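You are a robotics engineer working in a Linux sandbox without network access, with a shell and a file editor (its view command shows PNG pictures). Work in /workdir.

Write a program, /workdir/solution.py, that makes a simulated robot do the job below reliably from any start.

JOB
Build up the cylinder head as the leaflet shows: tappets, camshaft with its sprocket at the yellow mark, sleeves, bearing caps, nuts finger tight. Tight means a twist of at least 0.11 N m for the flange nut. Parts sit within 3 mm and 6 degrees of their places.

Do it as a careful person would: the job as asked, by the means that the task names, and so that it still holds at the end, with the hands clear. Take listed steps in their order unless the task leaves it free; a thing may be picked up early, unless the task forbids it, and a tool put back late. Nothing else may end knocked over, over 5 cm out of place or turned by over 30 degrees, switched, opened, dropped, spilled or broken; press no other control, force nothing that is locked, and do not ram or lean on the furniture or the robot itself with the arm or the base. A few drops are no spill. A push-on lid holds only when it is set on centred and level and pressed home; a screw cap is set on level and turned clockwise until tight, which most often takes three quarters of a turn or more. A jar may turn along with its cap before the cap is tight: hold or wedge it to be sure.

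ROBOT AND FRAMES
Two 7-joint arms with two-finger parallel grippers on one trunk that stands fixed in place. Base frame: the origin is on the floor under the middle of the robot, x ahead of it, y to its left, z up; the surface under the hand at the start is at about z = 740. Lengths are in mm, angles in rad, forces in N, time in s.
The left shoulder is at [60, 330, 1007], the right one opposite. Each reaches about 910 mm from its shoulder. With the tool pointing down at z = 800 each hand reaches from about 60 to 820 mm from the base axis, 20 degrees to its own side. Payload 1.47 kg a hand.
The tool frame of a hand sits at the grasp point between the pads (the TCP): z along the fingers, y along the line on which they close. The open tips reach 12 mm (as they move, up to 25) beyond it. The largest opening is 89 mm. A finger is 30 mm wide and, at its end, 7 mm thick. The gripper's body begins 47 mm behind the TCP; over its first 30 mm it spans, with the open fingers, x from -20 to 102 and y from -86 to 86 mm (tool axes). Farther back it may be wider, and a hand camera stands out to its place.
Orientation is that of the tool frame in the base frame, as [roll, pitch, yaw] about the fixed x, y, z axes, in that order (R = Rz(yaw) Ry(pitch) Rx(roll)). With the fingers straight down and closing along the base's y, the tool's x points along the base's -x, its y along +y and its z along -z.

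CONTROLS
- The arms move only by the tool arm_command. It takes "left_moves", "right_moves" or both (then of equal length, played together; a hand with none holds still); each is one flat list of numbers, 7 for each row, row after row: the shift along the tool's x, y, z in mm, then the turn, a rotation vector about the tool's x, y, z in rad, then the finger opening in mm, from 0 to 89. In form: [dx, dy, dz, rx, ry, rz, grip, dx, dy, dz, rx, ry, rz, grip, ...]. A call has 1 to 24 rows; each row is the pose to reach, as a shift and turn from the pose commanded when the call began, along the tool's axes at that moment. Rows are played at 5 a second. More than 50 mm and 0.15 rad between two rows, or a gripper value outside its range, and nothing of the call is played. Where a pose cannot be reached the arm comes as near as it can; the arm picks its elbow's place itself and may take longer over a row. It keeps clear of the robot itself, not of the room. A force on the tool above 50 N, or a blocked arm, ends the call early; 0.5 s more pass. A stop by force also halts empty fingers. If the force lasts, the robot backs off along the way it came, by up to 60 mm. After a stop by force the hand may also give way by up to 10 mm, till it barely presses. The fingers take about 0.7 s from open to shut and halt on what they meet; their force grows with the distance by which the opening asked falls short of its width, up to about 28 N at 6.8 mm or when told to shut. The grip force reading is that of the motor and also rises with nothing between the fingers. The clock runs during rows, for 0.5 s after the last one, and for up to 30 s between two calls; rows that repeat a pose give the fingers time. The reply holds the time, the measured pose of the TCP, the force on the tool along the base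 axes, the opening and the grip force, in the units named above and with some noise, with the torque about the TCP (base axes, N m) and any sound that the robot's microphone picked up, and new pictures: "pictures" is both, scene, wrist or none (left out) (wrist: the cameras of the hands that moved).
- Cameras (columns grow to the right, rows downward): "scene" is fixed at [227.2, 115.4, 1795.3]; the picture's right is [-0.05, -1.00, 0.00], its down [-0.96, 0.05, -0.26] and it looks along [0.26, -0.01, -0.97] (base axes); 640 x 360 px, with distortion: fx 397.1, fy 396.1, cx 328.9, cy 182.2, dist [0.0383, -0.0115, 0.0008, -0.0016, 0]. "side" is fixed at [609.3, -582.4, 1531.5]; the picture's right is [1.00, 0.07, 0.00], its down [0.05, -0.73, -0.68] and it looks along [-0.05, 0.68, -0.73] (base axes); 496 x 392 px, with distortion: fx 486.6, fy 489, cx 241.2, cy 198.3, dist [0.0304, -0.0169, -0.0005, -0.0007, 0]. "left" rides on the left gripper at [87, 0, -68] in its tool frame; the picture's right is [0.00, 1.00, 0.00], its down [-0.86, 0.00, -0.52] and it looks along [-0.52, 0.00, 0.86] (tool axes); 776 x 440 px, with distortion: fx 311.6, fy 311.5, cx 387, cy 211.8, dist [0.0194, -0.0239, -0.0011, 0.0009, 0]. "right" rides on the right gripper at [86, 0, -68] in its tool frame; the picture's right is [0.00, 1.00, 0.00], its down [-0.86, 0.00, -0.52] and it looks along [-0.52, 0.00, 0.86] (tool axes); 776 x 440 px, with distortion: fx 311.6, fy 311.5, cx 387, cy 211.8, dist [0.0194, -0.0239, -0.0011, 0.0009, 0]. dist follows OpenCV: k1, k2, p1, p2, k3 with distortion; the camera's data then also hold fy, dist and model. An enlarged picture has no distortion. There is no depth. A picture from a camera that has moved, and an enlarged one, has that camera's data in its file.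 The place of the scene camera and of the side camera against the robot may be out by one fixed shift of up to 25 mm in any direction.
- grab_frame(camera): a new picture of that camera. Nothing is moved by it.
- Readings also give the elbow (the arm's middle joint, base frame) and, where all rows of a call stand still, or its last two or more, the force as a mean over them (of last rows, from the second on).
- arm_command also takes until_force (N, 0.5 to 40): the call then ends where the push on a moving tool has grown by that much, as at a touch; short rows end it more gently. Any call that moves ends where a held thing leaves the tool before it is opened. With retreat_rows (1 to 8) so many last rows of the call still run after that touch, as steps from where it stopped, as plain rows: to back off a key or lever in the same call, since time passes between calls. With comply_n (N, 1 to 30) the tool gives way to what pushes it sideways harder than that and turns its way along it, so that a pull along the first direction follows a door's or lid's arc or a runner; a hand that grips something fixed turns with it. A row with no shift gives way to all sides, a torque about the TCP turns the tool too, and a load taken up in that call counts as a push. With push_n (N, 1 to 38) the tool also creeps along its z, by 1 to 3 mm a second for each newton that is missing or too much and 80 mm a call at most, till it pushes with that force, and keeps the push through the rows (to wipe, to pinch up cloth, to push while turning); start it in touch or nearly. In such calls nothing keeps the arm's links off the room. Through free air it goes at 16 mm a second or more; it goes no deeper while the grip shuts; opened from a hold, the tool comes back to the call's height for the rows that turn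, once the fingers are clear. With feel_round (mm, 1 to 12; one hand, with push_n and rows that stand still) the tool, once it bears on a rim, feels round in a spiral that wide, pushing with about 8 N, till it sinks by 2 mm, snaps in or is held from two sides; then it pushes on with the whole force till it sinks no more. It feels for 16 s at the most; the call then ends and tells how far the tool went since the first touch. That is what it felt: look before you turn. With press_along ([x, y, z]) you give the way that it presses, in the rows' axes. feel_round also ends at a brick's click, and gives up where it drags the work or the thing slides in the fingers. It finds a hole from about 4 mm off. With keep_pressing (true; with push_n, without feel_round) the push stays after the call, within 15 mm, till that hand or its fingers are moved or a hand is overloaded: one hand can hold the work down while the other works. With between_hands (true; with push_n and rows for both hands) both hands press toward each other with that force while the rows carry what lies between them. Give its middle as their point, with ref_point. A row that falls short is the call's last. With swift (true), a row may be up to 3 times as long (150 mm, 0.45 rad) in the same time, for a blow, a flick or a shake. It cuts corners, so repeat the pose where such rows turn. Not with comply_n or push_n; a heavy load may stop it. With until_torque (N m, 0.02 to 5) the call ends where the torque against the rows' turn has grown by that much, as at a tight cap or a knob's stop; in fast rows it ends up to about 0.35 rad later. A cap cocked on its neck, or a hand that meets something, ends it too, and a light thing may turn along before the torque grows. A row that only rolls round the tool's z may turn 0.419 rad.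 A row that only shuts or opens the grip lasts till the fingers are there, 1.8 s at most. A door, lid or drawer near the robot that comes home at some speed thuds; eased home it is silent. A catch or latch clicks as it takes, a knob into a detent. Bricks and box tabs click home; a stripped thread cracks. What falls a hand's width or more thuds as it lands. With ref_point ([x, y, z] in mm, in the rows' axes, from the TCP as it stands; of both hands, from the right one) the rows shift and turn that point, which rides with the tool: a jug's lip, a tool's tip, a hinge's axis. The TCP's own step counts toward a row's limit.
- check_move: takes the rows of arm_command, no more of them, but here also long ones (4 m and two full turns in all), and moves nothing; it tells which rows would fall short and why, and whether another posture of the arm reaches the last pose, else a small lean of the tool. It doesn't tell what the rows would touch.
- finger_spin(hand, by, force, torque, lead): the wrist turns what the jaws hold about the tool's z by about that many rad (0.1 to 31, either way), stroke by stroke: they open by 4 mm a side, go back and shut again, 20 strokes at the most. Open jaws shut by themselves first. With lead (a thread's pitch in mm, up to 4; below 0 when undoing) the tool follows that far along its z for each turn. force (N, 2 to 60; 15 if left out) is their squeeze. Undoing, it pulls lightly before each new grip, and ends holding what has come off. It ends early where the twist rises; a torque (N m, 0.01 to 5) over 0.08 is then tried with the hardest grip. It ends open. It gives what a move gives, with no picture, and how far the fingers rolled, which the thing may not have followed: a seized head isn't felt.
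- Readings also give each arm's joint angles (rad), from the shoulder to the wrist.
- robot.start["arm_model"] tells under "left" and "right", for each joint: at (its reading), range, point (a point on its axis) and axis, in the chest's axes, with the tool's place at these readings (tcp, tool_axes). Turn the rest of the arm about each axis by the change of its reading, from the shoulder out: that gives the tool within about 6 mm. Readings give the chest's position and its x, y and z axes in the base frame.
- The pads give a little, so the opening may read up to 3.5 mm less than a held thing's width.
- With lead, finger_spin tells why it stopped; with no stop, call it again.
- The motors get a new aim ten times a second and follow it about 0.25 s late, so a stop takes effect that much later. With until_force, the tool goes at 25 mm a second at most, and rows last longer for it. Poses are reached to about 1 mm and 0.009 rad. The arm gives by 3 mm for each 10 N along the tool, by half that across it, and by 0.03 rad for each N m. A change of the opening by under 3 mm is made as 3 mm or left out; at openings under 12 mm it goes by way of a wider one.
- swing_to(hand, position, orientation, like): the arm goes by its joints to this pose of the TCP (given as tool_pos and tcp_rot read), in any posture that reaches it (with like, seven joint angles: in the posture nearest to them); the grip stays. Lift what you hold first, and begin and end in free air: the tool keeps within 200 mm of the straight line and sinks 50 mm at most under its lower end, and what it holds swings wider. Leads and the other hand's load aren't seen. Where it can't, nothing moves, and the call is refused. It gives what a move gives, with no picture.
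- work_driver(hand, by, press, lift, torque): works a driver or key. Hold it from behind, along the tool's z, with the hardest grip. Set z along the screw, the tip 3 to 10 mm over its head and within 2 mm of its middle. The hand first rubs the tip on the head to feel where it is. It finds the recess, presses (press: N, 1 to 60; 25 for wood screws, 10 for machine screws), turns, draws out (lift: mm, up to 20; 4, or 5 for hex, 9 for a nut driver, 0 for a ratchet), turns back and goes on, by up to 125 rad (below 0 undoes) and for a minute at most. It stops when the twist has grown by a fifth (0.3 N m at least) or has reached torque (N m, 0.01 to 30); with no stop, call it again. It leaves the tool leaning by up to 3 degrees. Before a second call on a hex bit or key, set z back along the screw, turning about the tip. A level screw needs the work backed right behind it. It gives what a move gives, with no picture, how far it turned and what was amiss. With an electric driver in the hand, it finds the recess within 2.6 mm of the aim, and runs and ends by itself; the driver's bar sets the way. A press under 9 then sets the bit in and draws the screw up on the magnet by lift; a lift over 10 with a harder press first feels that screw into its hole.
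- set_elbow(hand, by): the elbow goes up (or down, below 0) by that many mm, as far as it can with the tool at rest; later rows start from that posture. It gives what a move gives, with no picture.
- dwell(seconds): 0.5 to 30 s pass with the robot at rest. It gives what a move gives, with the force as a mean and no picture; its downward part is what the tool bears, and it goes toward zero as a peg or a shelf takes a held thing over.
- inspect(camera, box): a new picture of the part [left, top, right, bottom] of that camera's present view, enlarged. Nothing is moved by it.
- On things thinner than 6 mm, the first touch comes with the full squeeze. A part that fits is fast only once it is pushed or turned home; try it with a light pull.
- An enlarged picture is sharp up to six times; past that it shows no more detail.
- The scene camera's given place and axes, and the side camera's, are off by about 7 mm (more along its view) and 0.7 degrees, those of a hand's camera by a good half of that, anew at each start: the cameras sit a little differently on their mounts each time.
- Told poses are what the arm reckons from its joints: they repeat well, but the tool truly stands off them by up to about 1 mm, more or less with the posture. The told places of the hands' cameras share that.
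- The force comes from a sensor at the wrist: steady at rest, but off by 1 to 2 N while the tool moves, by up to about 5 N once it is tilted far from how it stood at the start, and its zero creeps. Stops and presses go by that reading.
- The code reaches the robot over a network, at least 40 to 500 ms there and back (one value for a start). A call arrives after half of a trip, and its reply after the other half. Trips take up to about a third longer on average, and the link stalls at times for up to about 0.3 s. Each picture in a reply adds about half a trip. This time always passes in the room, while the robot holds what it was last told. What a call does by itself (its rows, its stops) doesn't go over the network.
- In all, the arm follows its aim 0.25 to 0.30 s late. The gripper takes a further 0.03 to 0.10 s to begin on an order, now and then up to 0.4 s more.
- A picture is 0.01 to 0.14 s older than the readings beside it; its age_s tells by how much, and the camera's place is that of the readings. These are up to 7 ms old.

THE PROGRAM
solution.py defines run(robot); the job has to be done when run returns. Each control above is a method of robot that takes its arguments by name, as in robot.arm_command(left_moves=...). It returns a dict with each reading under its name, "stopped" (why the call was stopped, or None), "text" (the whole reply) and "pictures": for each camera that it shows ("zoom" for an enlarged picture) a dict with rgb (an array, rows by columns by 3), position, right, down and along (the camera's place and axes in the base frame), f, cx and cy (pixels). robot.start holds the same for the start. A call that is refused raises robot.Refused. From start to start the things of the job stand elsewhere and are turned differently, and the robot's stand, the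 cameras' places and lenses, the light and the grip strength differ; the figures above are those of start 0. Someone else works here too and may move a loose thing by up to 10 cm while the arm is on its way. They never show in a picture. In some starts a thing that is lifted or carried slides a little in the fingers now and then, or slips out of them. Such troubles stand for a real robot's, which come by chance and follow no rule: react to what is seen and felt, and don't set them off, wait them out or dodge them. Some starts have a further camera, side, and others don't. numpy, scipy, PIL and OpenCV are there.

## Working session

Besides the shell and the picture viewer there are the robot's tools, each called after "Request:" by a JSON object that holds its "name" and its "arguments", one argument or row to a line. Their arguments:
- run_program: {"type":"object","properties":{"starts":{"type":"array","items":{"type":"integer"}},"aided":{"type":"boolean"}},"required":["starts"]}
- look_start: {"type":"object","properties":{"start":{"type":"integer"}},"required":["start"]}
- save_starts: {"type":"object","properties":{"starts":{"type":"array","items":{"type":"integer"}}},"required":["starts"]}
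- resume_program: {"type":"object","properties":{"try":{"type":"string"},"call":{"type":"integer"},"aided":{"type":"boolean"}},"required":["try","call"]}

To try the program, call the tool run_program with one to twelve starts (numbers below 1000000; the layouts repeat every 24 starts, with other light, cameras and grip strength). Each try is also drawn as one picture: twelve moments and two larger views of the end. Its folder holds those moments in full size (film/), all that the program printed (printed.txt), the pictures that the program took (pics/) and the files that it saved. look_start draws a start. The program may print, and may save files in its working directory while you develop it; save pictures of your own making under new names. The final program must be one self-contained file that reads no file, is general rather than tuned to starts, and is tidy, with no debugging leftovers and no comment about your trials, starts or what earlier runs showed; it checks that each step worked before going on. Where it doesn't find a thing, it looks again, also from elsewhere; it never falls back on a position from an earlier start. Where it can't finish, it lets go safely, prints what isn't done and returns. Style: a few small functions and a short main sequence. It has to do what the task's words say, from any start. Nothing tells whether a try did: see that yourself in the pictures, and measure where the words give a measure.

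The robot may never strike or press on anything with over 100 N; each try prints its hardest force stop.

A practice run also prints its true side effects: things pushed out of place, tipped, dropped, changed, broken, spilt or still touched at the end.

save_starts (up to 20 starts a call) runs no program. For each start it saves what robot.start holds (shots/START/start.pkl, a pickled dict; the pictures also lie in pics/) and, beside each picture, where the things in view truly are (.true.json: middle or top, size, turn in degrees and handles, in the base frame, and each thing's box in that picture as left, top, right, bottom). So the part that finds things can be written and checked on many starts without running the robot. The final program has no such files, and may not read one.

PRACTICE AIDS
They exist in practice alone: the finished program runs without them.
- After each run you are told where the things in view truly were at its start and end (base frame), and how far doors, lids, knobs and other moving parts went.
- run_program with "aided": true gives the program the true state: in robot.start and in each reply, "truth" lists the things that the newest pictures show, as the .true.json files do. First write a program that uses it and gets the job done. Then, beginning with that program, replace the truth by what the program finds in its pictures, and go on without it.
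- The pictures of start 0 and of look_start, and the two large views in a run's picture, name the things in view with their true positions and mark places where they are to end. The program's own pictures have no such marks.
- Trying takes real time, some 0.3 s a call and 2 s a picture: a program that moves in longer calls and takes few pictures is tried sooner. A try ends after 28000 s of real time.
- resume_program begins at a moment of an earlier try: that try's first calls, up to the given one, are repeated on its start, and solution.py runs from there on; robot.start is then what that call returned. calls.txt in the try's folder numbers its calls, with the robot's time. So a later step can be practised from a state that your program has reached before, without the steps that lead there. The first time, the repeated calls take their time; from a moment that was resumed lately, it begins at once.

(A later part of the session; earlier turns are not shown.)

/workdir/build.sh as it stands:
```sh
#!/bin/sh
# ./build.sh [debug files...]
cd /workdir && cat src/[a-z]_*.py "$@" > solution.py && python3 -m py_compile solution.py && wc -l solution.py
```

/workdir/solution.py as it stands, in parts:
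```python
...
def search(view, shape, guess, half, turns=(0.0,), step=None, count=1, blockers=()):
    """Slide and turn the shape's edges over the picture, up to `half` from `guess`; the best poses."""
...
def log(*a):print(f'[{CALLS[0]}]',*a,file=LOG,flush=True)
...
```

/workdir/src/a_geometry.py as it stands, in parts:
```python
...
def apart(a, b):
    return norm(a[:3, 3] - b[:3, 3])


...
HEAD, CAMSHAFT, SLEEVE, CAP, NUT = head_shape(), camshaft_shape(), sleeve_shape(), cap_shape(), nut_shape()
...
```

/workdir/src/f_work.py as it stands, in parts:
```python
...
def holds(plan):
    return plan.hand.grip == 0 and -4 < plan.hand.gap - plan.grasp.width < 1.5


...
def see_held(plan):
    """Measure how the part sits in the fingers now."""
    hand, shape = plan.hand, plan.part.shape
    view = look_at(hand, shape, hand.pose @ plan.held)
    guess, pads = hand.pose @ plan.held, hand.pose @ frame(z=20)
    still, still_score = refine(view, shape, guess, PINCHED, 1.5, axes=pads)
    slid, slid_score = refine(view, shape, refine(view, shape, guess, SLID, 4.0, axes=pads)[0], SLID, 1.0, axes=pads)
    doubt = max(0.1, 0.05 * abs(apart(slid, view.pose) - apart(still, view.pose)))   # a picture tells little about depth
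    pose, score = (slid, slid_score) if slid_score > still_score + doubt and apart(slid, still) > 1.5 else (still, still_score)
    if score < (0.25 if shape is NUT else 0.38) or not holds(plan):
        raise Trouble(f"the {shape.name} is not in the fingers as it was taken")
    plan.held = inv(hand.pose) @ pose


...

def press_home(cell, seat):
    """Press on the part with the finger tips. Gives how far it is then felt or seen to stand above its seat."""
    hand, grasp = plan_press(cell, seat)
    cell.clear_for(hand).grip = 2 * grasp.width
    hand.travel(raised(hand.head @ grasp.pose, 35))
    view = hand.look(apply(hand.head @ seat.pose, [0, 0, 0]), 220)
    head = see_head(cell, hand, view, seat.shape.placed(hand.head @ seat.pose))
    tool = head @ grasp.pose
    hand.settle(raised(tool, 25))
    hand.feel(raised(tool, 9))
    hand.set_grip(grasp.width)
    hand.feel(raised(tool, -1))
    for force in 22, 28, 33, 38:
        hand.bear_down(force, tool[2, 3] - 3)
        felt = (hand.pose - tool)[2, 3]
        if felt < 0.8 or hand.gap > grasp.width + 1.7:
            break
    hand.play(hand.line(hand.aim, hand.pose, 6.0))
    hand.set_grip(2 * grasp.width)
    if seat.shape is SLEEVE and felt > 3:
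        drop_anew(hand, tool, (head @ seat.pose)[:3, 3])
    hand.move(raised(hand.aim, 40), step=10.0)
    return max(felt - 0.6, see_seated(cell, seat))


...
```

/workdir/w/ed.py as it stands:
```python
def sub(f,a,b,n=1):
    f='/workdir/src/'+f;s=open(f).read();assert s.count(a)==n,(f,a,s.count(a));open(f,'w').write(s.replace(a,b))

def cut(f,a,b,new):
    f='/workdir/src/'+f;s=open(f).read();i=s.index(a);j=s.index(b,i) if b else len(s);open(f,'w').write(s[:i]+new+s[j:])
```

Request:
{"name": "run_program", "arguments": {
  "starts": [111,62,96,97,98,99,100,101,102,103,104,106],
  "aided": false
}}

```text
start 111: the program ran to its end; ended at 2327 s after 996 calls; force stops 0; side effects: none; picture: runs/052_start111/film.png
truly, at the start (base frame, mm): small tappet middle [497.0, 257.0, 754.0], turned -164.0 degrees; large tappet middle [492.0, 40.0, 754.0], turned -84.0 degrees; large tappet middle [542.0, -148.0, 754.0], turned -108.0 degrees; small tappet middle [492.0, 203.0, 754.0], turned 166.0 degrees; small tappet middle [495.0, -36.0, 754.0], turned -91.0 degrees; large tappet middle [504.0, -88.0, 754.0], turned -67.0 degrees; camshaft middle [591.0, 65.0, 774.0], turned -94.0 degrees; dowel sleeve middle [539.0, 249.0, 748.0], turned -3.0 degrees; bearing cap middle [648.0, 337.0, 750.0], turned -86.0 degrees; dowel sleeve middle [586.0, 284.0, 748.0], turned -129.0 degrees; bearing cap middle [736.0, 317.0, 750.0], turned 38.0 degrees; flange nut middle [608.0, -149.0, 746.0], turned -109.0 degrees; flange nut middle [664.0, -112.0, 746.0], turned -142.0 degrees; flange nut middle [710.0, -238.0, 746.0], turned -66.0 degrees; flange nut middle [820.0, -105.0, 746.0], turned -93.0 degrees; camshaft rest middle [591.0, 81.0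, 757.0], turned -94.0 degrees
truly, at the end (base frame, mm): small tappet middle [717.0, 201.0, 815.0], turned -139.0 degrees; large tappet middle [736.0, -36.0, 815.0], turned -156.0 degrees; large tappet middle [725.0, 101.0, 815.0], turned -98.0 degrees; small tappet middle [733.0, 2.0, 815.0], turned 128.0 degrees; small tappet middle [728.0, 64.0, 815.0], turned -39.0 degrees; large tappet middle [720.0, 164.0, 815.0], turned -144.0 degrees; camshaft middle [728.0, 66.0, 850.0], turned -86.0 degrees; dowel sleeve middle [704.0, 31.0, 853.0], turned -64.0 degrees; bearing cap middle [723.0, 132.0, 860.0], turned -86.0 degrees; dowel sleeve middle [697.0, 130.0, 853.0], turned 78.0 degrees; bearing cap middle [730.0, 33.0, 860.0], turned -86.0 degrees; flange nut middle [748.0, 134.0, 877.0], turned -78.0 degrees; flange nut middle [756.0, 35.0, 877.0], turned 130.0 degrees; flange nut middle [704.0, 31.0, 877.0], turned 86.0 degrees; flange nut middle [697.0, 130.0, 877.0], turned -96.0 degrees; plug boot middle [522.0, -345.0, 749.0], turned -176.0 degrees
TROUBLE 261 insert the left arm was stopped in row 7 (left hand): the held thing left the tool; the commanded pose is now the measured one
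real 4582 s

start 62: the program ran to its end; ended at 2105 s after 861 calls; force stops 0; side effects: none; picture: runs/052_start62/film.png
truly, at the start (base frame, mm): small tappet middle [370.0, 150.0, 754.0], turned -105.0 degrees; large tappet middle [333.0, -70.0, 754.0], turned 161.0 degrees; large tappet middle [300.0, -164.0, 754.0], turned 53.0 degrees; small tappet middle [365.0, 23.0, 754.0], turned 164.0 degrees; small tappet middle [296.0, 4.0, 754.0], turned -32.0 degrees; large tappet middle [334.0, -233.0, 754.0], turned -106.0 degrees; camshaft middle [420.0, -81.0, 774.0], turned -96.0 degrees; dowel sleeve middle [420.0, 165.0, 748.0], turned -45.0 degrees; bearing cap middle [666.0, 170.0, 750.0], turned -31.0 degrees; dowel sleeve middle [511.0, 187.0, 748.0], turned 20.0 degrees; bearing cap middle [481.0, 143.0, 750.0], turned -82.0 degrees; flange nut middle [495.0, -298.0, 746.0], turned 40.0 degrees; flange nut middle [629.0, -275.0, 746.0], turned 61.0 degrees; flange nut middle [453.0, -315.0, 746.0], turned 135.0 degrees; flange nut middle [487.0, -363.0, 746.0], turned 55.0 degrees; camshaft rest middle [421.0, -65.0, 757.0], turned -96.0 degrees
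truly, at the end (base frame, mm): small tappet middle [542.0, -168.0, 815.0], turned -26.0 degrees; large tappet middle [553.0, -69.0, 815.0], turned 128.0 degrees; large tappet middle [559.0, -8.0, 815.0], turned 20.0 degrees; small tappet middle [549.0, -107.0, 815.0], turned -160.0 degrees; small tappet middle [563.0, 30.0, 815.0], turned -10.0 degrees; large tappet middle [538.0, -206.0, 815.0], turned -176.0 degrees; camshaft middle [549.0, -104.0, 850.0], turned -96.0 degrees; dowel sleeve middle [530.0, -36.0, 853.0], turned -102.0 degrees; bearing cap middle [545.0, -137.0, 860.0], turned -96.0 degrees; dowel sleeve middle [520.0, -135.0, 853.0], turned -6.0 degrees; bearing cap middle [556.0, -39.0, 860.0], turned -97.0 degrees; flange nut middle [582.0, -41.0, 877.0], turned 146.0 degrees; flange nut middle [571.0, -141.0, 877.0], turned 21.0 degrees; flange nut middle [520.0, -135.0, 877.0], turned -164.0 degrees; flange nut middle [530.0, -36.0, 877.0], turned 85.0 degrees; plug boot middle [309.0, -475.0, 749.0], turned -6.0 degrees
TROUBLE 151 pick a part has been moved
real 4068 s

start 96: the program ran to its end; ended at 1894 s after 818 calls; force stops 0; side effects: none; picture: runs/052_start96/film.png
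truly, at the start (base frame, mm): small tappet middle [468.0, 260.0, 754.0], turned 34.0 degrees; large tappet middle [439.0, 50.0, 754.0], turned 5.0 degrees; large tappet middle [467.0, -10.0, 754.0], turned -71.0 degrees; small tappet middle [419.0, 204.0, 754.0], turned -128.0 degrees; small tappet middle [472.0, 105.0, 754.0], turned -176.0 degrees; large tappet middle [500.0, -145.0, 754.0], turned -95.0 degrees; camshaft middle [544.0, 51.0, 774.0], turned -87.0 degrees; dowel sleeve middle [457.0, 325.0, 748.0], turned -48.0 degrees; bearing cap middle [615.0, 351.0, 750.0], turned -121.0 degrees; dowel sleeve middle [555.0, 277.0, 748.0], turned 46.0 degrees; bearing cap middle [747.0, 364.0, 750.0], turned 74.0 degrees; flange nut middle [615.0, -173.0, 746.0], turned 3.0 degrees; flange nut middle [611.0, -133.0, 746.0], turned -50.0 degrees; flange nut middle [670.0, -209.0, 746.0], turned -29.0 degrees; flange nut middle [590.0, -211.0, 746.0], turned 65.0 degrees; camshaft rest middle [542.0, 67.0, 757.0], turned -87.0 degrees
truly, at the end (base frame, mm): small tappet middle [679.0, 9.0, 815.0], turned 79.0 degrees; large tappet middle [675.0, 171.0, 815.0], turned -43.0 degrees; large tappet middle [676.0, 109.0, 815.0], turned -122.0 degrees; small tappet middle [673.0, 209.0, 815.0], turned 172.0 degrees; small tappet middle [678.0, 71.0, 815.0], turned 47.0 degrees; large tappet middle [680.0, -29.0, 815.0], turned -168.0 degrees; camshaft middle [677.0, 74.0, 850.0], turned -88.0 degrees; dowel sleeve middle [653.0, 39.0, 853.0], turned 29.0 degrees; bearing cap middle [676.0, 139.0, 860.0], turned -89.0 degrees; dowel sleeve middle [650.0, 139.0, 853.0], turned 55.0 degrees; bearing cap middle [679.0, 40.0, 860.0], turned -88.0 degrees; flange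 nut middle [705.0, 40.0, 877.0], turned 31.0 degrees; flange nut middle [702.0, 140.0, 877.0], turned -20.0 degrees; flange nut middle [653.0, 39.0, 877.0], turned 133.0 degrees; flange nut middle [650.0, 139.0, 877.0], turned 143.0 degrees; plug boot middle [452.0, -327.0, 749.0], turned -178.0 degrees
TROUBLE 339 pick a part has been moved
real 3590 s

start 97: the program ran to its end; ended at 1973 s after 832 calls; force stops 0; side effects: none; picture: runs/052_start97/film.png
truly, at the start (base frame, mm): small tappet middle [458.0, 168.0, 754.0], turned -21.0 degrees; large tappet middle [477.0, -54.0, 754.0], turned -102.0 degrees; large tappet middle [510.0, -229.0, 754.0], turned -111.0 degrees; small tappet middle [475.0, 92.0, 754.0], turned -133.0 degrees; small tappet middle [475.0, 16.0, 754.0], turned -159.0 degrees; large tappet middle [451.0, -239.0, 754.0], turned -104.0 degrees; camshaft middle [546.0, -7.0, 774.0], turned -89.0 degrees; dowel sleeve middle [555.0, 260.0, 748.0], turned -161.0 degrees; bearing cap middle [614.0, 304.0, 750.0], turned 85.0 degrees; dowel sleeve middle [515.0, 221.0, 748.0], turned -95.0 degrees; bearing cap middle [636.0, 236.0, 750.0], turned 73.0 degrees; flange nut middle [624.0, -197.0, 746.0], turned -157.0 degrees; flange nut middle [745.0, -246.0, 746.0], turned 91.0 degrees; flange nut middle [636.0, -315.0, 746.0], turned -16.0 degrees; flange nut middle [776.0, -197.0, 746.0], turned 158.0 degrees; camshaft rest middle [545.0, 9.0, 757.0], turned -89.0 degrees
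truly, at the end (base frame, mm): small tappet middle [677.0, 115.0, 815.0], turned -78.0 degrees; large tappet middle [681.0, 15.0, 815.0], turned 159.0 degrees; large tappet middle [687.0, -123.0, 815.0], turned -48.0 degrees; small tappet middle [683.0, -23.0, 815.0], turned -40.0 degrees; small tappet middle [685.0, -85.0, 815.0], turned -43.0 degrees; large tappet middle [679.0, 76.0, 815.0], turned -140.0 degrees; camshaft middle [683.0, -21.0, 850.0], turned -88.0 degrees; dowel sleeve middle [654.0, 44.0, 853.0], turned -149.0 degrees; bearing cap middle [685.0, -54.0, 860.0], turned -88.0 degrees; dowel sleeve middle [659.0, -55.0, 853.0], turned -123.0 degrees; bearing cap middle [680.0, 45.0, 860.0], turned -88.0 degrees; flange nut middle [706.0, 47.0, 877.0], turned -89.0 degrees; flange nut middle [710.0, -53.0, 877.0], turned 75.0 degrees; flange nut middle [654.0, 45.0, 877.0], turned 142.0 degrees; flange nut middle [658.0, -55.0, 877.0], turned 134.0 degrees; plug boot middle [462.0, -424.0, 749.0], turned -178.0 degrees
real 3819 s

start 98: the program ran to its end; ended at 1919 s after 803 calls; force stops 0; side effects: none; picture: runs/052_start98/film.png
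truly, at the start (base frame, mm): small tappet middle [441.0, 132.0, 754.0], turned -34.0 degrees; large tappet middle [443.0, -82.0, 754.0], turned -90.0 degrees; large tappet middle [464.0, -171.0, 754.0], turned -111.0 degrees; small tappet middle [501.0, 126.0, 754.0], turned -94.0 degrees; small tappet middle [460.0, 74.0, 754.0], turned 4.0 degrees; large tappet middle [471.0, -258.0, 754.0], turned -14.0 degrees; camshaft middle [554.0, -64.0, 774.0], turned -99.0 degrees; dowel sleeve middle [465.0, 218.0, 748.0], turned -65.0 degrees; bearing cap middle [591.0, 226.0, 750.0], turned -54.0 degrees; dowel sleeve middle [539.0, 160.0, 748.0], turned -108.0 degrees; bearing cap middle [718.0, 198.0, 750.0], turned -169.0 degrees; flange nut middle [564.0, -255.0, 746.0], turned -68.0 degrees; flange nut middle [726.0, -283.0, 746.0], turned -132.0 degrees; flange nut middle [620.0, -390.0, 746.0], turned -173.0 degrees; flange nut middle [634.0, -331.0, 746.0], turned -79.0 degrees; camshaft rest middle [556.0, -48.0, 757.0], turned -99.0 degrees
truly, at the end (base frame, mm): small tappet middle [694.0, 60.0, 815.0], turned 0.0 degrees; large tappet middle [690.0, -40.0, 815.0], turned -122.0 degrees; large tappet middle [693.0, 22.0, 815.0], turned 165.0 degrees; small tappet middle [688.0, -77.0, 815.0], turned -48.0 degrees; small tappet middle [686.0, -140.0, 815.0], turned 41.0 degrees; large tappet middle [684.0, -178.0, 815.0], turned 6.0 degrees; camshaft middle [688.0, -75.0, 850.0], turned -93.0 degrees; dowel sleeve middle [661.0, -107.0, 853.0], turned -84.0 degrees; bearing cap middle [687.0, -108.0, 860.0], turned -93.0 degrees; dowel sleeve middle [666.0, -7.0, 853.0], turned -167.0 degrees; bearing cap middle [692.0, -8.0, 860.0], turned -93.0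 degrees; flange nut middle [717.0, -10.0, 877.0], turned 87.0 degrees; flange nut middle [661.0, -108.0, 877.0], turned -171.0 degrees; flange nut middle [665.0, -8.0, 877.0], turned -40.0 degrees; flange nut middle [713.0, -110.0, 877.0], turned -104.0 degrees; plug boot middle [434.0, -458.0, 749.0], turned 177.0 degrees
TROUBLE 183 pick a part has been moved
TROUBLE 192 pick a part has been moved
real 3689 s

start 99: the program ran to its end; ended at 2557 s after 1036 calls; force stops 0; side effects: none; picture: runs/052_start99/film.png
truly, at the start (base frame, mm): small tappet middle [418.0, 199.0, 754.0], turned 176.0 degrees; large tappet middle [383.0, -56.0, 754.0], turned -93.0 degrees; large tappet middle [395.0, -120.0, 754.0], turned -94.0 degrees; small tappet middle [420.0, 142.0, 754.0], turned -103.0 degrees; small tappet middle [387.0, 28.0, 754.0], turned 73.0 degrees; large tappet middle [370.0, -208.0, 754.0], turned -116.0 degrees; camshaft middle [488.0, -43.0, 774.0], turned -97.0 degrees; dowel sleeve middle [443.0, 272.0, 748.0], turned -118.0 degrees; bearing cap middle [746.0, 221.0, 750.0], turned 162.0 degrees; dowel sleeve middle [477.0, 238.0, 748.0], turned -124.0 degrees; bearing cap middle [593.0, 222.0, 750.0], turned -87.0 degrees; flange nut middle [572.0, -223.0, 746.0], turned -64.0 degrees; flange nut middle [705.0, -224.0, 746.0], turned 36.0 degrees; flange nut middle [612.0, -304.0, 746.0], turned 17.0 degrees; flange nut middle [476.0, -307.0, 746.0], turned -168.0 degrees; camshaft rest middle [490.0, -27.0, 757.0], turned -97.0 degrees
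truly, at the end (base frame, mm): small tappet middle [624.0, 101.0, 815.0], turned -114.0 degrees; large tappet middle [620.0, 1.0, 815.0], turned -135.0 degrees; large tappet middle [623.0, 62.0, 815.0], turned -121.0 degrees; small tappet middle [619.0, -37.0, 815.0], turned -65.0 degrees; small tappet middle [616.0, -99.0, 815.0], turned -120.0 degrees; large tappet middle [615.0, -137.0, 815.0], turned 176.0 degrees; camshaft middle [619.0, -34.0, 850.0], turned -92.0 degrees; dowel sleeve middle [592.0, -67.0, 853.0], turned 154.0 degrees; bearing cap middle [618.0, -68.0, 860.0], turned -92.0 degrees; bearing cap middle [621.0, 32.0, 860.0], turned -92.0 degrees; flange nut middle [596.0, 33.0, 877.0], turned 79.0 degrees; flange nut middle [647.0, 31.0, 877.0], turned 19.0 degrees; flange nut middle [643.0, -69.0, 877.0], turned 87.0 degrees; flange nut middle [591.0, -67.0, 877.0], turned -120.0 degrees; plug boot middle [365.0, -418.0, 749.0], turned 178.0 degrees; plug boot middle [403.0, -420.0, 749.0], turned -2.0 degrees
TROUBLE 91 pick a part has been moved
TROUBLE 147 insert the right arm was stopped in row 8 (right hand): the held thing left the tool; the commanded pose is now the measured one
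TROUBLE 184 insert the right arm was stopped in row 6 (right hand): the held thing left the tool; the commanded pose is now the measured one
TROUBLE 635 insert the right arm was stopped in row 7 (right hand): the held thing left the tool; the commanded pose is now the measured one
TROUBLE 866 insert the nut is not in the fingers as it was taken
TROUBLE 893 insert the nut is not in the fingers as it was taken
TROUBLE 919 insert the nut is not in the fingers as it was taken
real 4882 s

start 100: the program ran to its end; ended at 1873 s after 804 calls; force stops 0; side effects: none; picture: runs/052_start100/film.png
truly, at the start (base frame, mm): small tappet middle [458.0, 161.0, 754.0], turned 2.0 degrees; large tappet middle [465.0, -25.0, 754.0], turned 150.0 degrees; large tappet middle [539.0, -205.0, 754.0], turned -76.0 degrees; small tappet middle [423.0, 81.0, 754.0], turned 74.0 degrees; small tappet middle [482.0, 93.0, 754.0], turned -16.0 degrees; large tappet middle [464.0, -154.0, 754.0], turned 51.0 degrees; camshaft middle [576.0, -9.0, 774.0], turned -84.0 degrees; dowel sleeve middle [491.0, 279.0, 748.0], turned 35.0 degrees; bearing cap middle [752.0, 256.0, 750.0], turned -13.0 degrees; dowel sleeve middle [526.0, 227.0, 748.0], turned -1.0 degrees; bearing cap middle [660.0, 268.0, 750.0], turned 156.0 degrees; flange nut middle [614.0, -209.0, 746.0], turned 131.0 degrees; flange nut middle [824.0, -245.0, 746.0], turned -152.0 degrees; flange nut middle [546.0, -300.0, 746.0], turned 147.0 degrees; flange nut middle [759.0, -314.0, 746.0], turned -105.0 degrees; plug boot middle [481.0, -416.0, 749.0], turned -178.0 degrees
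truly, at the end (base frame, mm): small tappet middle [707.0, -79.0, 815.0], turned 15.0 degrees; large tappet middle [709.0, -117.0, 815.0], turned -99.0 degrees; large tappet middle [704.0, 21.0, 815.0], turned -94.0 degrees; small tappet middle [701.0, 121.0, 815.0], turned -67.0 degrees; small tappet middle [705.0, -18.0, 815.0], turned 38.0 degrees; large tappet middle [702.0, 83.0, 815.0], turned 3.0 degrees; camshaft middle [705.0, -14.0, 850.0], turned -88.0 degrees; dowel sleeve middle [681.0, -49.0, 853.0], turned -36.0 degrees; bearing cap middle [707.0, -48.0, 860.0], turned -88.0 degrees; dowel sleeve middle [677.0, 51.0, 854.0], turned -17.0 degrees; bearing cap middle [704.0, 52.0, 860.0], turned -88.0 degrees; flange nut middle [729.0, 53.0, 877.0], turned 144.0 degrees; flange nut middle [732.0, -47.0, 877.0], turned -100.0 degrees; flange nut middle [677.0, 51.0, 877.0], turned 83.0 degrees; flange nut middle [680.0, -49.0, 877.0], turned -34.0 degrees; plug boot middle [481.0, -416.0, 749.0], turned -178.0 degrees
TROUBLE 62 pick a part has been moved
real 3656 s

start 101: the program ran to its end; ended at 1892 s after 812 calls; force stops 0; side effects: none; picture: runs/052_start101/film.png
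truly, at the start (base frame, mm): small tappet middle [617.0, 214.0, 754.0], turned 116.0 degrees; large tappet middle [469.0, -71.0, 754.0], turned -30.0 degrees; large tappet middle [452.0, -162.0, 754.0], turned -70.0 degrees; small tappet middle [478.0, 161.0, 754.0], turned -101.0 degrees; small tappet middle [478.0, 0.0, 754.0], turned 61.0 degrees; large tappet middle [471.0, -252.0, 754.0], turned -144.0 degrees; camshaft middle [571.0, -59.0, 774.0], turned -91.0 degrees; dowel sleeve middle [564.0, 234.0, 748.0], turned 80.0 degrees; bearing cap middle [704.0, 223.0, 750.0], turned -128.0 degrees; dowel sleeve middle [462.0, 100.0, 748.0], turned -120.0 degrees; bearing cap middle [739.0, 160.0, 750.0], turned -82.0 degrees; flange nut middle [642.0, -276.0, 746.0], turned -129.0 degrees; flange nut middle [718.0, -242.0, 746.0], turned -154.0 degrees; flange nut middle [584.0, -252.0, 746.0], turned -43.0 degrees; flange nut middle [670.0, -323.0, 746.0], turned -42.0 degrees; camshaft rest middle [570.0, -43.0, 757.0], turned -91.0 degrees
truly, at the end (base frame, mm): small tappet middle [698.0, 83.0, 815.0], turned -2.0 degrees; large tappet middle [696.0, -17.0, 815.0], turned 119.0 degrees; large tappet middle [697.0, 45.0, 815.0], turned -124.0 degrees; small tappet middle [695.0, -55.0, 815.0], turned -66.0 degrees; small tappet middle [694.0, -117.0, 815.0], turned 111.0 degrees; large tappet middle [693.0, -155.0, 815.0], turned -85.0 degrees; camshaft middle [695.0, -51.0, 850.0], turned -91.0 degrees; dowel sleeve middle [669.0, -85.0, 853.0], turned 29.0 degrees; bearing cap middle [697.0, 15.0, 860.0], turned -91.0 degrees; dowel sleeve middle [671.0, 15.0, 854.0], turned 148.0 degrees; bearing cap middle [695.0, -86.0, 860.0], turned -92.0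 degrees; flange nut middle [671.0, 15.0, 877.0], turned -41.0 degrees; flange nut middle [723.0, 13.0, 877.0], turned -98.0 degrees; flange nut middle [720.0, -87.0, 877.0], turned 78.0 degrees; flange nut middle [668.0, -85.0, 877.0], turned 10.0 degrees; plug boot middle [448.0, -440.0, 749.0], turned 179.0 degrees
real 3615 s

start 102: the program ran to its end; ended at 2103 s after 939 calls; force stops 0; side effects: none; picture: runs/052_start102/film.png
truly, at the start (base frame, mm): small tappet middle [443.0, 110.0, 754.0], turned -67.0 degrees; large tappet middle [425.0, -74.0, 754.0], turned 167.0 degrees; large tappet middle [459.0, -134.0, 754.0], turned -88.0 degrees; small tappet middle [433.0, 56.0, 754.0], turned -95.0 degrees; small tappet middle [461.0, -10.0, 754.0], turned 135.0 degrees; large tappet middle [505.0, -186.0, 754.0], turned 29.0 degrees; camshaft middle [539.0, 8.0, 774.0], turned -87.0 degrees; dowel sleeve middle [453.0, 183.0, 748.0], turned 44.0 degrees; bearing cap middle [598.0, 236.0, 750.0], turned -142.0 degrees; dowel sleeve middle [498.0, 249.0, 748.0], turned 56.0 degrees; bearing cap middle [675.0, 234.0, 750.0], turned -163.0 degrees; flange nut middle [523.0, -239.0, 746.0], turned -83.0 degrees; flange nut middle [616.0, -239.0, 746.0], turned -176.0 degrees; flange nut middle [554.0, -322.0, 746.0], turned 149.0 degrees; flange nut middle [692.0, -238.0, 746.0], turned -176.0 degrees; camshaft rest middle [537.0, 24.0, 757.0], turned -87.0 degrees
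truly, at the end (base frame, mm): small tappet middle [686.0, -50.0, 815.0], turned 29.0 degrees; large tappet middle [690.0, -150.0, 815.0], turned -162.0 degrees; large tappet middle [684.0, 50.0, 815.0], turned -96.0 degrees; small tappet middle [682.0, 88.0, 815.0], turned 137.0 degrees; small tappet middle [688.0, -112.0, 815.0], turned -172.0 degrees; large tappet middle [685.0, -12.0, 815.0], turned 12.0 degrees; camshaft middle [686.0, -47.0, 850.0], turned -88.0 degrees; dowel sleeve middle [659.0, 18.0, 853.0], turned -6.0 degrees; bearing cap middle [688.0, -81.0, 860.0], turned -89.0 degrees; dowel sleeve middle [662.0, -81.0, 853.0], turned 9.0 degrees; bearing cap middle [685.0, 20.0, 860.0], turned -89.0 degrees; flange nut middle [710.0, 20.0, 877.0], turned -37.0 degrees; flange nut middle [713.0, -80.0, 877.0], turned 131.0 degrees; flange nut middle [661.0, -82.0, 877.0], turned -167.0 degrees; flange nut middle [658.0, 18.0, 877.0], turned 23.0 degrees; plug boot middle [461.0, -448.0, 749.0], turned -178.0 degrees
TROUBLE 62 pick a part has been moved
TROUBLE 391 pick the left arm was stopped in row 3 (left hand): the held thing left the tool; the commanded pose is now the measured one
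TROUBLE 651 insert the left arm was stopped in row 18 (left hand): the held thing left the tool; the commanded pose is now the measured one
TROUBLE 852 screw_down the fingers lost the nut
real 4065 s

start 103: the program ran to its end; ended at 2091 s after 841 calls; force stops 0; side effects: none; picture: runs/052_start103/film.png
truly, at the start (base frame, mm): small tappet middle [503.0, 33.0, 754.0], turned -78.0 degrees; large tappet middle [390.0, -132.0, 754.0], turned -67.0 degrees; large tappet middle [408.0, -206.0, 754.0], turned -105.0 degrees; small tappet middle [473.0, 138.0, 754.0], turned 63.0 degrees; small tappet middle [395.0, -39.0, 754.0], turned -83.0 degrees; large tappet middle [497.0, -388.0, 754.0], turned 72.0 degrees; camshaft middle [496.0, -163.0, 774.0], turned -92.0 degrees; dowel sleeve middle [580.0, 210.0, 748.0], turned -132.0 degrees; bearing cap middle [659.0, 210.0, 750.0], turned -49.0 degrees; dowel sleeve middle [396.0, 15.0, 748.0], turned 164.0 degrees; bearing cap middle [705.0, 108.0, 750.0], turned -91.0 degrees; flange nut middle [584.0, -371.0, 746.0], turned -160.0 degrees; flange nut middle [621.0, -305.0, 746.0], turned 22.0 degrees; flange nut middle [583.0, -485.0, 746.0], turned 162.0 degrees; flange nut middle [637.0, -387.0, 746.0], turned 10.0 degrees; camshaft rest middle [496.0, -147.0, 757.0], turned -92.0 degrees
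truly, at the end (base frame, mm): large tappet middle [642.0, -68.0, 815.0], turned -9.0 degrees; large tappet middle [641.0, -6.0, 815.0], turned -135.0 degrees; small tappet middle [642.0, -168.0, 815.0], turned 102.0 degrees; small tappet middle [640.0, 32.0, 815.0], turned -112.0 degrees; large tappet middle [643.0, -206.0, 815.0], turned 152.0 degrees; camshaft middle [642.0, -103.0, 850.0], turned -89.0 degrees; bearing cap middle [641.0, -37.0, 860.0], turned -91.0 degrees; dowel sleeve middle [615.0, -37.0, 853.0], turned 112.0 degrees; bearing cap middle [642.0, -137.0, 860.0], turned -90.0 degrees; flange nut middle [668.0, -137.0, 877.0], turned -103.0 degrees; flange nut middle [667.0, -37.0, 877.0], turned 22.0 degrees; flange nut middle [616.0, -137.0, 877.0], turned 133.0 degrees; flange nut middle [615.0, -37.0, 877.0], turned 31.0 degrees; plug boot middle [408.0, -499.0, 749.0], turned -179.0 degrees; plug boot middle [446.0, -499.0, 749.0], turned 1.0 degrees; plug boot middle [489.0, -499.0, 749.0], turned 1.0 degrees
real 3968 s

start 104: the program ran to its end; ended at 2077 s after 824 calls; force stops 0; side effects: none; picture: runs/052_start104/film.png
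truly, at the start (base frame, mm): small tappet middle [474.0, 70.0, 754.0], turned -139.0 degrees; large tappet middle [457.0, -163.0, 754.0], turned 167.0 degrees; large tappet middle [399.0, -191.0, 754.0], turned -6.0 degrees; small tappet middle [427.0, -13.0, 754.0], turned 68.0 degrees; small tappet middle [475.0, -95.0, 754.0], turned -97.0 degrees; large tappet middle [464.0, -267.0, 754.0], turned -53.0 degrees; camshaft middle [548.0, -72.0, 774.0], turned -87.0 degrees; dowel sleeve middle [541.0, 193.0, 748.0], turned 114.0 degrees; bearing cap middle [697.0, 171.0, 750.0], turned 76.0 degrees; dowel sleeve middle [556.0, 137.0, 748.0], turned 115.0 degrees; bearing cap middle [698.0, 113.0, 750.0], turned -63.0 degrees; flange nut middle [576.0, -278.0, 746.0], turned 19.0 degrees; flange nut middle [702.0, -337.0, 746.0], turned 46.0 degrees; flange nut middle [531.0, -266.0, 746.0], turned -73.0 degrees; flange nut middle [644.0, -487.0, 746.0], turned -9.0 degrees; camshaft rest middle [546.0, -57.0, 757.0], turned -87.0 degrees
truly, at the end (base frame, mm): small tappet middle [674.0, -181.0, 815.0], turned -91.0 degrees; large tappet middle [676.0, -81.0, 815.0], turned -135.0 degrees; large tappet middle [674.0, -219.0, 815.0], turned 41.0 degrees; small tappet middle [677.0, 19.0, 815.0], turned 108.0 degrees; small tappet middle [676.0, -119.0, 815.0], turned -39.0 degrees; large tappet middle [676.0, -19.0, 815.0], turned -102.0 degrees; camshaft middle [675.0, -115.0, 850.0], turned -91.0 degrees; dowel sleeve middle [649.0, -150.0, 853.0], turned 106.0 degrees; bearing cap middle [676.0, -150.0, 860.0], turned -91.0 degrees; dowel sleeve middle [650.0, -50.0, 853.0], turned 75.0 degrees; bearing cap middle [676.0, -50.0, 860.0], turned -90.0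 degrees; flange nut middle [701.0, -150.0, 877.0], turned -49.0 degrees; flange nut middle [702.0, -50.0, 877.0], turned 78.0 degrees; flange nut middle [650.0, -50.0, 877.0], turned -39.0 degrees; flange nut middle [649.0, -150.0, 877.0], turned -120.0 degrees; plug boot middle [434.0, -508.0, 749.0], turned 179.0 degrees
TROUBLE 88 pick a part has been moved
TROUBLE 371 insert the left arm was stopped in row 5 (left hand): the held thing left the tool; the commanded pose is now the measured one
real 3944 s

start 106: the program ran to its end; ended at 1669 s after 788 calls; force stops 0; side effects: none; picture: runs/052_start106/film.png
truly, at the start (base frame, mm): small tappet middle [439.0, 256.0, 754.0], turned 9.0 degrees; large tappet middle [419.0, -14.0, 754.0], turned -94.0 degrees; large tappet middle [395.0, -74.0, 754.0], turned 12.0 degrees; small tappet middle [550.0, 195.0, 754.0], turned -70.0 degrees; small tappet middle [441.0, 135.0, 754.0], turned 105.0 degrees; large tappet middle [490.0, -268.0, 754.0], turned -87.0 degrees; camshaft middle [517.0, -42.0, 774.0], turned -90.0 degrees; dowel sleeve middle [494.0, 300.0, 748.0], turned -50.0 degrees; bearing cap middle [580.0, 273.0, 750.0], turned 80.0 degrees; dowel sleeve middle [427.0, 178.0, 748.0], turned -136.0 degrees; bearing cap middle [765.0, 229.0, 750.0], turned -129.0 degrees; flange nut middle [585.0, -244.0, 746.0], turned -130.0 degrees; flange nut middle [699.0, -262.0, 746.0], turned 178.0 degrees; flange nut middle [617.0, -321.0, 746.0], turned 73.0 degrees; flange nut middle [780.0, -306.0, 746.0], turned -163.0 degrees; camshaft rest middle [517.0, -26.0, 757.0], turned -90.0 degrees
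truly, at the end (base frame, mm): small tappet middle [675.0, 116.0, 815.0], turned -64.0 degrees; large tappet middle [670.0, 16.0, 815.0], turned -66.0 degrees; large tappet middle [673.0, 78.0, 815.0], turned -29.0 degrees; small tappet middle [665.0, -84.0, 815.0], turned -12.0 degrees; small tappet middle [668.0, -22.0, 815.0], turned 101.0 degrees; large tappet middle [663.0, -122.0, 815.0], turned -31.0 degrees; camshaft middle [668.0, -20.0, 850.0], turned -93.0 degrees; dowel sleeve middle [641.0, -52.0, 853.0], turned 11.0 degrees; bearing cap middle [666.0, -53.0, 860.0], turned -93.0 degrees; dowel sleeve middle [645.0, 48.0, 853.0], turned -166.0 degrees; bearing cap middle [672.0, 47.0, 860.0], turned -93.0 degrees; flange nut middle [697.0, 46.0, 877.0], turned 27.0 degrees; flange nut middle [692.0, -54.0, 877.0], turned -153.0 degrees; flange nut middle [641.0, -52.0, 877.0], turned 19.0 degrees; flange nut middle [645.0, 48.0, 877.0], turned -91.0 degrees; plug boot middle [412.0, -401.0, 749.0], turned 177.0 degrees
real 3251 s
```

```bash
cd /workdir; ./build.sh; grep -E "^\[(8[5-9][0-9]|9[0-4][0-9])\]" runs/052_start99/log.txt | grep -E "PICK|see_held|TROUBLE|SETDOWN|see_loose" | cut -c1-170; echo; grep -E "^\[(84[6-9]|85[0-9]|86[0-2])\]" runs/052_start102/log.txt | cut -c1-210; python3 - <<'EOF'
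import re,glob,numpy as np
for f in sorted(glob.glob('/workdir/runs/052_*/log.txt')):
    best=(0,'')
    for l in open(f):
        m=re.search(r' F \[([^\]]*)\]',l)
        if m:
            F=np.array(m.group(1).split(),float)
            best=max(best,(np.linalg.norm(F),l[:28]+str(F)))
    print(f.split('/')[3],'%.0f'%best[0],best[1])
EOF
```

```text
1640 solution.py
[853] PICK nut right at [ 475.19 -306.81] [ -0.  -0. -18.] -> [ 50. -26.] [-0. -0. 57.] drop 0 comfort 25 87 t 3974
[858]   fit see_loose nut d [ 0.15 -0.03  0.    0.    0.    0.57] score 0.86
[858]   fit see_loose nut d [ 1.03 -1.5   0.    0.    0.   -7.02] score 0.66
[866]   fit see_held nut d [-0.07  0.31 -0.   -0.   -0.04 -0.01] score 0.22
[866]   fit see_held nut d [-1.02  0.4  -0.89 -0.02 -0.68 -0.02] score 0.54
[866]   fit see_held nut d [ 0.09  0.03 -0.11 -0.01  0.45 -0.01] score 0.53
[866] TROUBLE in insert the nut is not in the fingers as it was taken
[866] SETDOWN [ 476.35 -308.29  740.  ] hand [591.85 -67.99 917.09] 12.8 []
[879] PICK nut right at [ 476.72 -308.32] [  0.  -0. -17.] -> [ 50. -26.] [-0. -0. 27.] drop 0 comfort 25 87 t 4089
[884]   fit see_loose nut d [ 0.04 -0.09 -0.    0.    0.    0.32] score 0.73
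[884]   fit see_loose nut d [ 0.34 -0.65 -0.    0.   -0.    0.43] score 0.81
[893]   fit see_held nut d [-0.11  0.72 -0.    0.01  0.03  0.01] score 0.21
[893]   fit see_held nut d [ 1.59  0.   -4.09 -0.01  9.2  -0.01] score 0.28
[893]   fit see_held nut d [-2.97  0.47  2.65  0.   -7.64 -0.  ] score 0.38
[893] TROUBLE in insert the nut is not in the fingers as it was taken
[893] SETDOWN [ 477.06 -308.97  740.03] hand [592.48 -68.78 916.81] 12.8 []
[906] PICK nut right at [ 477.01 -308.94] [  0.  -0. -17.] -> [ 50. -26.] [-0. -0. -3.] drop 0 comfort 24 87 t 4203
[911]   fit see_loose nut d [ 0.1  -0.02  0.   -0.    0.    0.1 ] score 0.64
[911]   fit see_loose nut d [ 0.53 -0.61  0.   -0.   -0.    0.2 ] score 0.65
[919]   fit see_held nut d [ 0.12  0.65  0.    0.   -0.08 -0.01] score 0.22
[919]   fit see_held nut d [-1.05  0.8  -0.63 -0.02 -0.43  0.01] score 0.49
[919]   fit see_held nut d [-0.06  0.08  0.08  0.01 -0.54  0.01] score 0.46
[919] TROUBLE in insert the nut is not in the fingers as it was taken
[919] SETDOWN [ 477.54 -309.55  740.08] hand [591.04 -67.58 916.  ] 12.8 []
[930] PICK nut left at [ 482.32 -296.93] [  0. -20. -75.] -> [ 50. -26.] [ -0. -20. -23.] drop 0 comfort 39 44 t 4297
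[935]   fit see_loose nut d [-0.06  0.03 -0.    0.    0.   -0.39] score 0.82
[935]   fit see_loose nut d [-0.5  -0.12 -0.    0.    0.   -0.39] score 0.85
[943]   fit see_held nut d [-0.32  0.31  0.01 -0.01 -1.07 -0.02] score 0.76
[943]   fit see_held nut d [-0.77  0.31  0.51 -0.   -1.69 -0.02] score 0.76
[943]   fit see_held nut d [ 0.    0.    0.01  0.   -0.08  0.  ] score 0.77

[852]   play grip_anew r 11 err [-1.04  0.3   2.54] z 911.1 F [1.7 0.2 1.8] T [-0.05  0.23  0.02] gap 0.0 stopped in row 11 (right hand): the held thing left the tool; the commanded 
[852] TROUBLE in screw_down the fingers lost the nut
[855]   fit see_head head d [-1.35  0.44 -0.03  0.   -0.    0.08] score 0.74
[855]   fit see_seated nut d [-0.06 -0.07 -0.28  0.08 -0.05  0.1 ] score 0.32
[855]   fit see_seated nut d [-0.01  0.    0.02  0.    0.03 -0.14] score 0.28
[855]   fit see_seated nut d [-0.08 -0.03 -0.11  0.02 -0.03 -0.01] score 0.29
[855]   fit see_seated nut d [-0.18 -0.02  1.4  -0.01 -0.11  0.18] score 0.25
[855]   fit see_seated nut d [ 0.08  0.07  2.89 -0.2   0.09 -0.1 ] score 0.51
[855]   fit see_seated nut d [-0.03 -0.03 -0.39 -0.   -0.03  0.23] score 0.35
[855]   fit see_seated nut d [-0.07 -0.03 -0.96 -0.02 -0.09  0.09] score 0.37
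[855]   fit see_seated nut d [ 0.04 -0.   -0.31  0.01  0.09 -0.05] score 0.24
[855]   fit see_seated nut d [ 0.11  0.09 -1.01 -0.18  0.1   0.2 ] score 0.48
[855]   fit see_seated nut d [ 0.2   0.1  -1.17 -0.22  0.19  0.69] score 0.66
[855]   fit see_seated nut d [ 0.17  0.03 -1.09 -0.08  0.2  -0.47] score 0.58
[855]   fit see_seated nut d [ 0.09 -0.01 -0.99 -0.03  0.15 -0.08] score 0.46
[855]   fit see_seated nut d [ 0.01  0.02 -2.4  -0.01  0.03  0.09] score 0.24
[855]   fit see_seated nut d [ 0.05  0.04 -2.52 -0.03  0.02 -0.01] score 0.29
[855]   fit see_seated nut d [ 0.06  0.02 -0.03 -0.07  0.05  0.02] score 0.25
[855]   fit see_seated nut d [-0.12 -0.   -1.75  0.01 -0.11 -0.04] score 0.25
[855] SEATED 6.83
[858]   play <genexpr> r 10 err [ 0.36 -0.3  -0.6 ] z 903.6 F [1.1 0.3 0.5] T [-0.06  0.17  0.02] gap 22.8  
052_start100 22 [307]   play bear_down r 2 e[-0.5 -0.7 22. ]
052_start101 38 [302]   play bear_down l 2 e[-4.2  1.9 37.6]
052_start102 22 [350]   play bear_down r 2 e[-3.4 -2.1 21.8]
052_start103 38 [315]   play bear_down r 2 e[-3.8 -2.1 38. ]
052_start104 34 [314]   play bear_down r 2 e[-4.3 -2.4 33.2]
052_start106 23 [179]   play bear_down l 2 e[-0.8  0.9 23. ]
052_start111 38 [417]   play bear_down l 2 e[-3.3  1.1 38.2]
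052_start62 35 [392]   play bear_down r 2 e[-6.8 -2.8 34.2]
052_start96 22 [267]   play bear_down l 2 e[-2.2  1.1 22.2]
052_start97 22 [341]   play bear_down r 2 e[-2.1 -2.  22.3]
052_start98 23 [298]   play bear_down r 2 e[-2.4 -1.3 22.6]
052_start99 38 [451]   play bear_down r 2 e[-5.2 -3.3 37.9]
```

```bash
cd /workdir; python3 - <<'EOF'
import re,glob,numpy as np
for s in 101,103,111,99,104,62:
    row=[];print('==',s)
    for l in open(f'/workdir/runs/052_start{s}/log.txt'):
        if 'play bear_down' in l:
            F=np.array(re.search(r' F \[([^\]]*)\]',l).group(1).split(),float);z=float(re.search(r' z (\S+)',l).group(1));g=float(re.search(r'gap (\S+)',l).group(1))
            row.append((z,F[2],g,l.split()[0]))
        elif 'SEATED' in l and row:
            print(row[0][3],' '.join('%.1f/%.0f'%(z-row[-1][0],f) for z,f,g,_ in row),'gap',row[-1][2],l.split()[-1]);row=[]
EOF
python3 -c "
import cv2,numpy as np
ims=[cv2.imread(f'/workdir/runs/052_start99/v0{n}_see_held.jpg') for n in (866,893,919,943)]
cv2.imwrite('/tmp/m.jpg',np.vstack([np.hstack(ims[:2]),np.hstack(ims[2:])])[::1,::1])"
```

```text
== 101
[293] 0.7/9 0.3/13 0.6/18 0.5/20 0.4/22 0.4/26 0.3/28 0.2/30 0.2/33 0.0/38 gap 7.8 0.43
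[336] 3.7/6 3.2/10 2.3/14 0.3/16 0.0/19 0.0/22 gap 8.1 -0.44
== 103
[305] 1.8/6 1.8/11 1.8/16 1.3/21 0.9/20 0.8/22 0.0/26 0.0/28 0.0/32 0.0/33 0.0/38 gap 7.5 1.72
[327] 2.4/10 2.3/16 0.4/16 0.1/21 0.0/23 gap 9.6 -0.36
[366] 2.7/6 1.8/10 1.4/15 0.1/18 0.0/23 gap 8.5 -0.75
== 111
[408] -0.1/10 -0.1/15 0.0/18 0.0/22 0.0/26 0.0/28 0.0/32 0.0/34 0.0/37 0.0/38 gap 7.6 1.4
[429] 1.5/10 1.4/14 1.2/18 0.5/21 0.4/21 -0.1/25 0.0/28 gap 8.0 0.14
[469] 4.5/5 3.2/8 3.2/12 3.0/16 2.8/20 2.7/22 2.7/26 2.6/28 0.2/28 0.1/32 0.0/32 0.0/33 gap 7.6 0.16
== 99
[402] 4.2/5 3.8/11 3.3/14 2.3/19 2.2/20 2.2/22 2.1/27 2.1/29 0.0/29 0.0/33 gap 8.8 -0.33
[443] 1.8/7 1.8/12 1.7/17 1.5/20 1.5/22 0.5/25 0.1/27 0.0/32 0.0/38 gap 7.6 1.74
[463] 2.5/5 2.4/11 1.7/15 0.1/18 0.0/22 gap 9.2 -0.53
== 104
[269] 1.9/7 1.8/11 1.7/16 0.8/19 0.5/21 0.0/22 gap 9.8 -0.24
[306] 1.9/6 1.9/11 1.6/16 0.5/20 0.3/21 0.3/22 0.1/27 0.1/29 0.0/33 gap 7.4 1.89
[327] 2.1/9 0.2/12 0.1/16 0.0/21 gap 9.4 0.03
== 62
[349] 3.8/6 3.2/12 2.0/15 1.9/20 0.1/19 0.0/22 gap 8.8 -0.3
[387] 2.9/6 0.4/9 0.3/14 0.2/22 0.1/28 0.0/34 gap 8.4 -0.15
```

View /tmp/m.jpg

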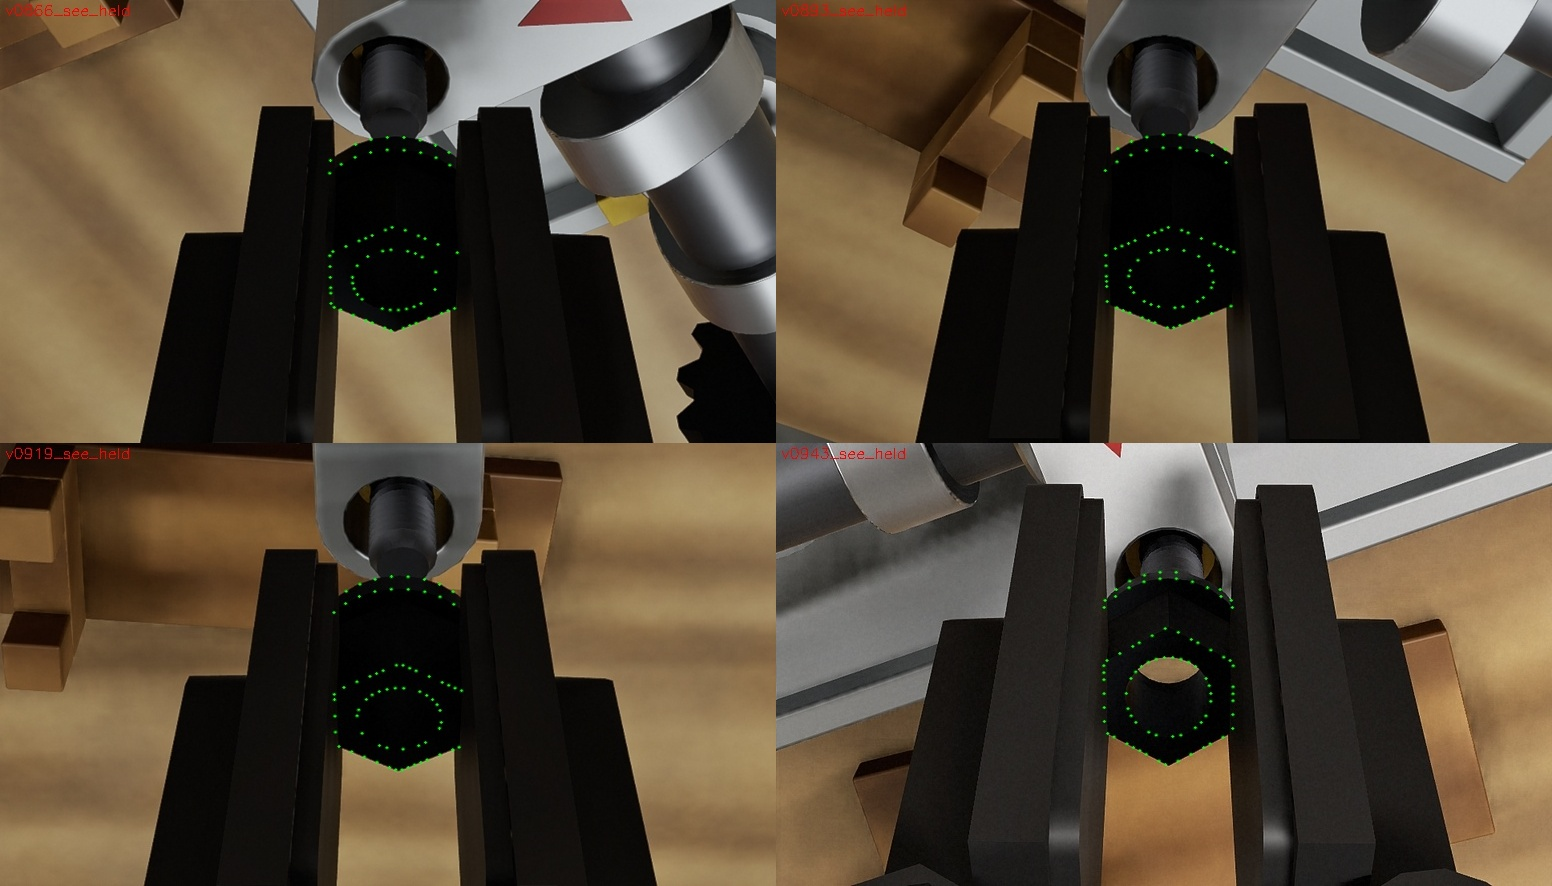

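```bash
cd /workdir; python3 - <<'EOF'
exec(open('/workdir/w/ed.py').read())
sub('f_work.py','''    pose, score = (slid, slid_score) if slid_score > still_score + doubt and apart(slid, still) > 1.5 else (still, still_score)
    if score < (0.25 if shape is NUT else 0.38) or not holds(plan):
''','''    enough = 0.25 if shape is NUT else 0.38
    has_slid = slid_score > still_score + doubt and (apart(slid, still) > 1.5 or still_score < enough)
    pose, score = (slid, slid_score) if has_slid else (still, still_score)
    if score < enough or not holds(plan):
''',1)
import re,glob,numpy as np
for f in sorted(glob.glob('/workdir/runs/052_*/log.txt')):
    row=[];last=None;out=[]
    for l in open(f):
        if ' play ' in l:
            F=np.array(re.search(r' F \[([^\]]*)\]',l).group(1).split(),float);g=float(re.search(r'gap (\S+)',l).group(1))
            if 'bear_down' in l:row.append((g,F[2])) if row else row.extend([last,(g,F[2])])
            elif 'press_home' in l:back=F[2]
            last=(g,F[2])
        elif 'SEATED' in l and row:
            out.append('g %.1f %.1f..%.1f F%.0f back %.0f h%s'%(row[0][0],row[1][0],row[-1][0],max(r[1] for r in row),back,l.split()[-1]));row=[]
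    print(f.split('/')[3][9:],' | '.join(out))
EOF
```

```text
100 g 9.2 9.5..7.5 F22 back 1 h0.79 | g 8.0 8.0..8.0 F22 back 1 h0.11
101 g 9.3 9.6..7.8 F38 back 2 h0.43 | g 8.1 8.1..8.1 F22 back 1 h-0.44
102 g 9.6 9.3..9.3 F21 back 0 h-0.19 | g 9.9 9.9..7.5 F21 back 1 h1.22 | g 8.7 8.7..9.3 F22 back 2 h-0.6
103 g 7.5 7.5..7.5 F38 back -1 h1.72 | g 9.2 9.2..9.6 F23 back 1 h-0.36 | g 8.5 8.5..8.5 F23 back 2 h-0.75
104 g 9.8 9.4..9.8 F22 back 1 h-0.24 | g 7.4 7.4..7.4 F33 back 0 h1.89 | g 9.0 9.4..9.4 F21 back 1 h0.03
106 g 0.0 0.0..0.0 F23 back 2 h-0.26 | g 8.0 8.0..8.0 F21 back 1 h-0.34 | g 9.9 9.9..7.7 F22 back 2 h-0.65
111 g 10.1 7.6..7.6 F38 back 1 h1.4 | g 9.2 9.2..8.0 F28 back 1 h0.14 | g 9.2 9.7..7.6 F33 back 1 h0.16
62 g 8.4 8.8..8.8 F22 back 2 h-0.3 | g 8.0 8.0..8.4 F34 back 2 h-0.15
96 g 8.1 8.1..8.1 F22 back 1 h-0.15 | g 8.1 8.1..8.4 F22 back 1 h-0.03
97 g 0.0 0.0..0.0 F22 back 0 h0.39 | g 8.1 8.1..8.1 F22 back 1 h-0.44 | g 10.0 10.0..7.6 F22 back 1 h-0.63
98 g 7.6 9.7..9.7 F23 back 0 h-0.56 | g 8.0 8.0..8.4 F22 back 0 h-0.12
99 g 8.0 8.0..8.8 F33 back 1 h-0.33 | g 7.6 7.6..7.6 F38 back -1 h1.74 | g 8.8 8.8..9.2 F22 back 1 h-0.53
```

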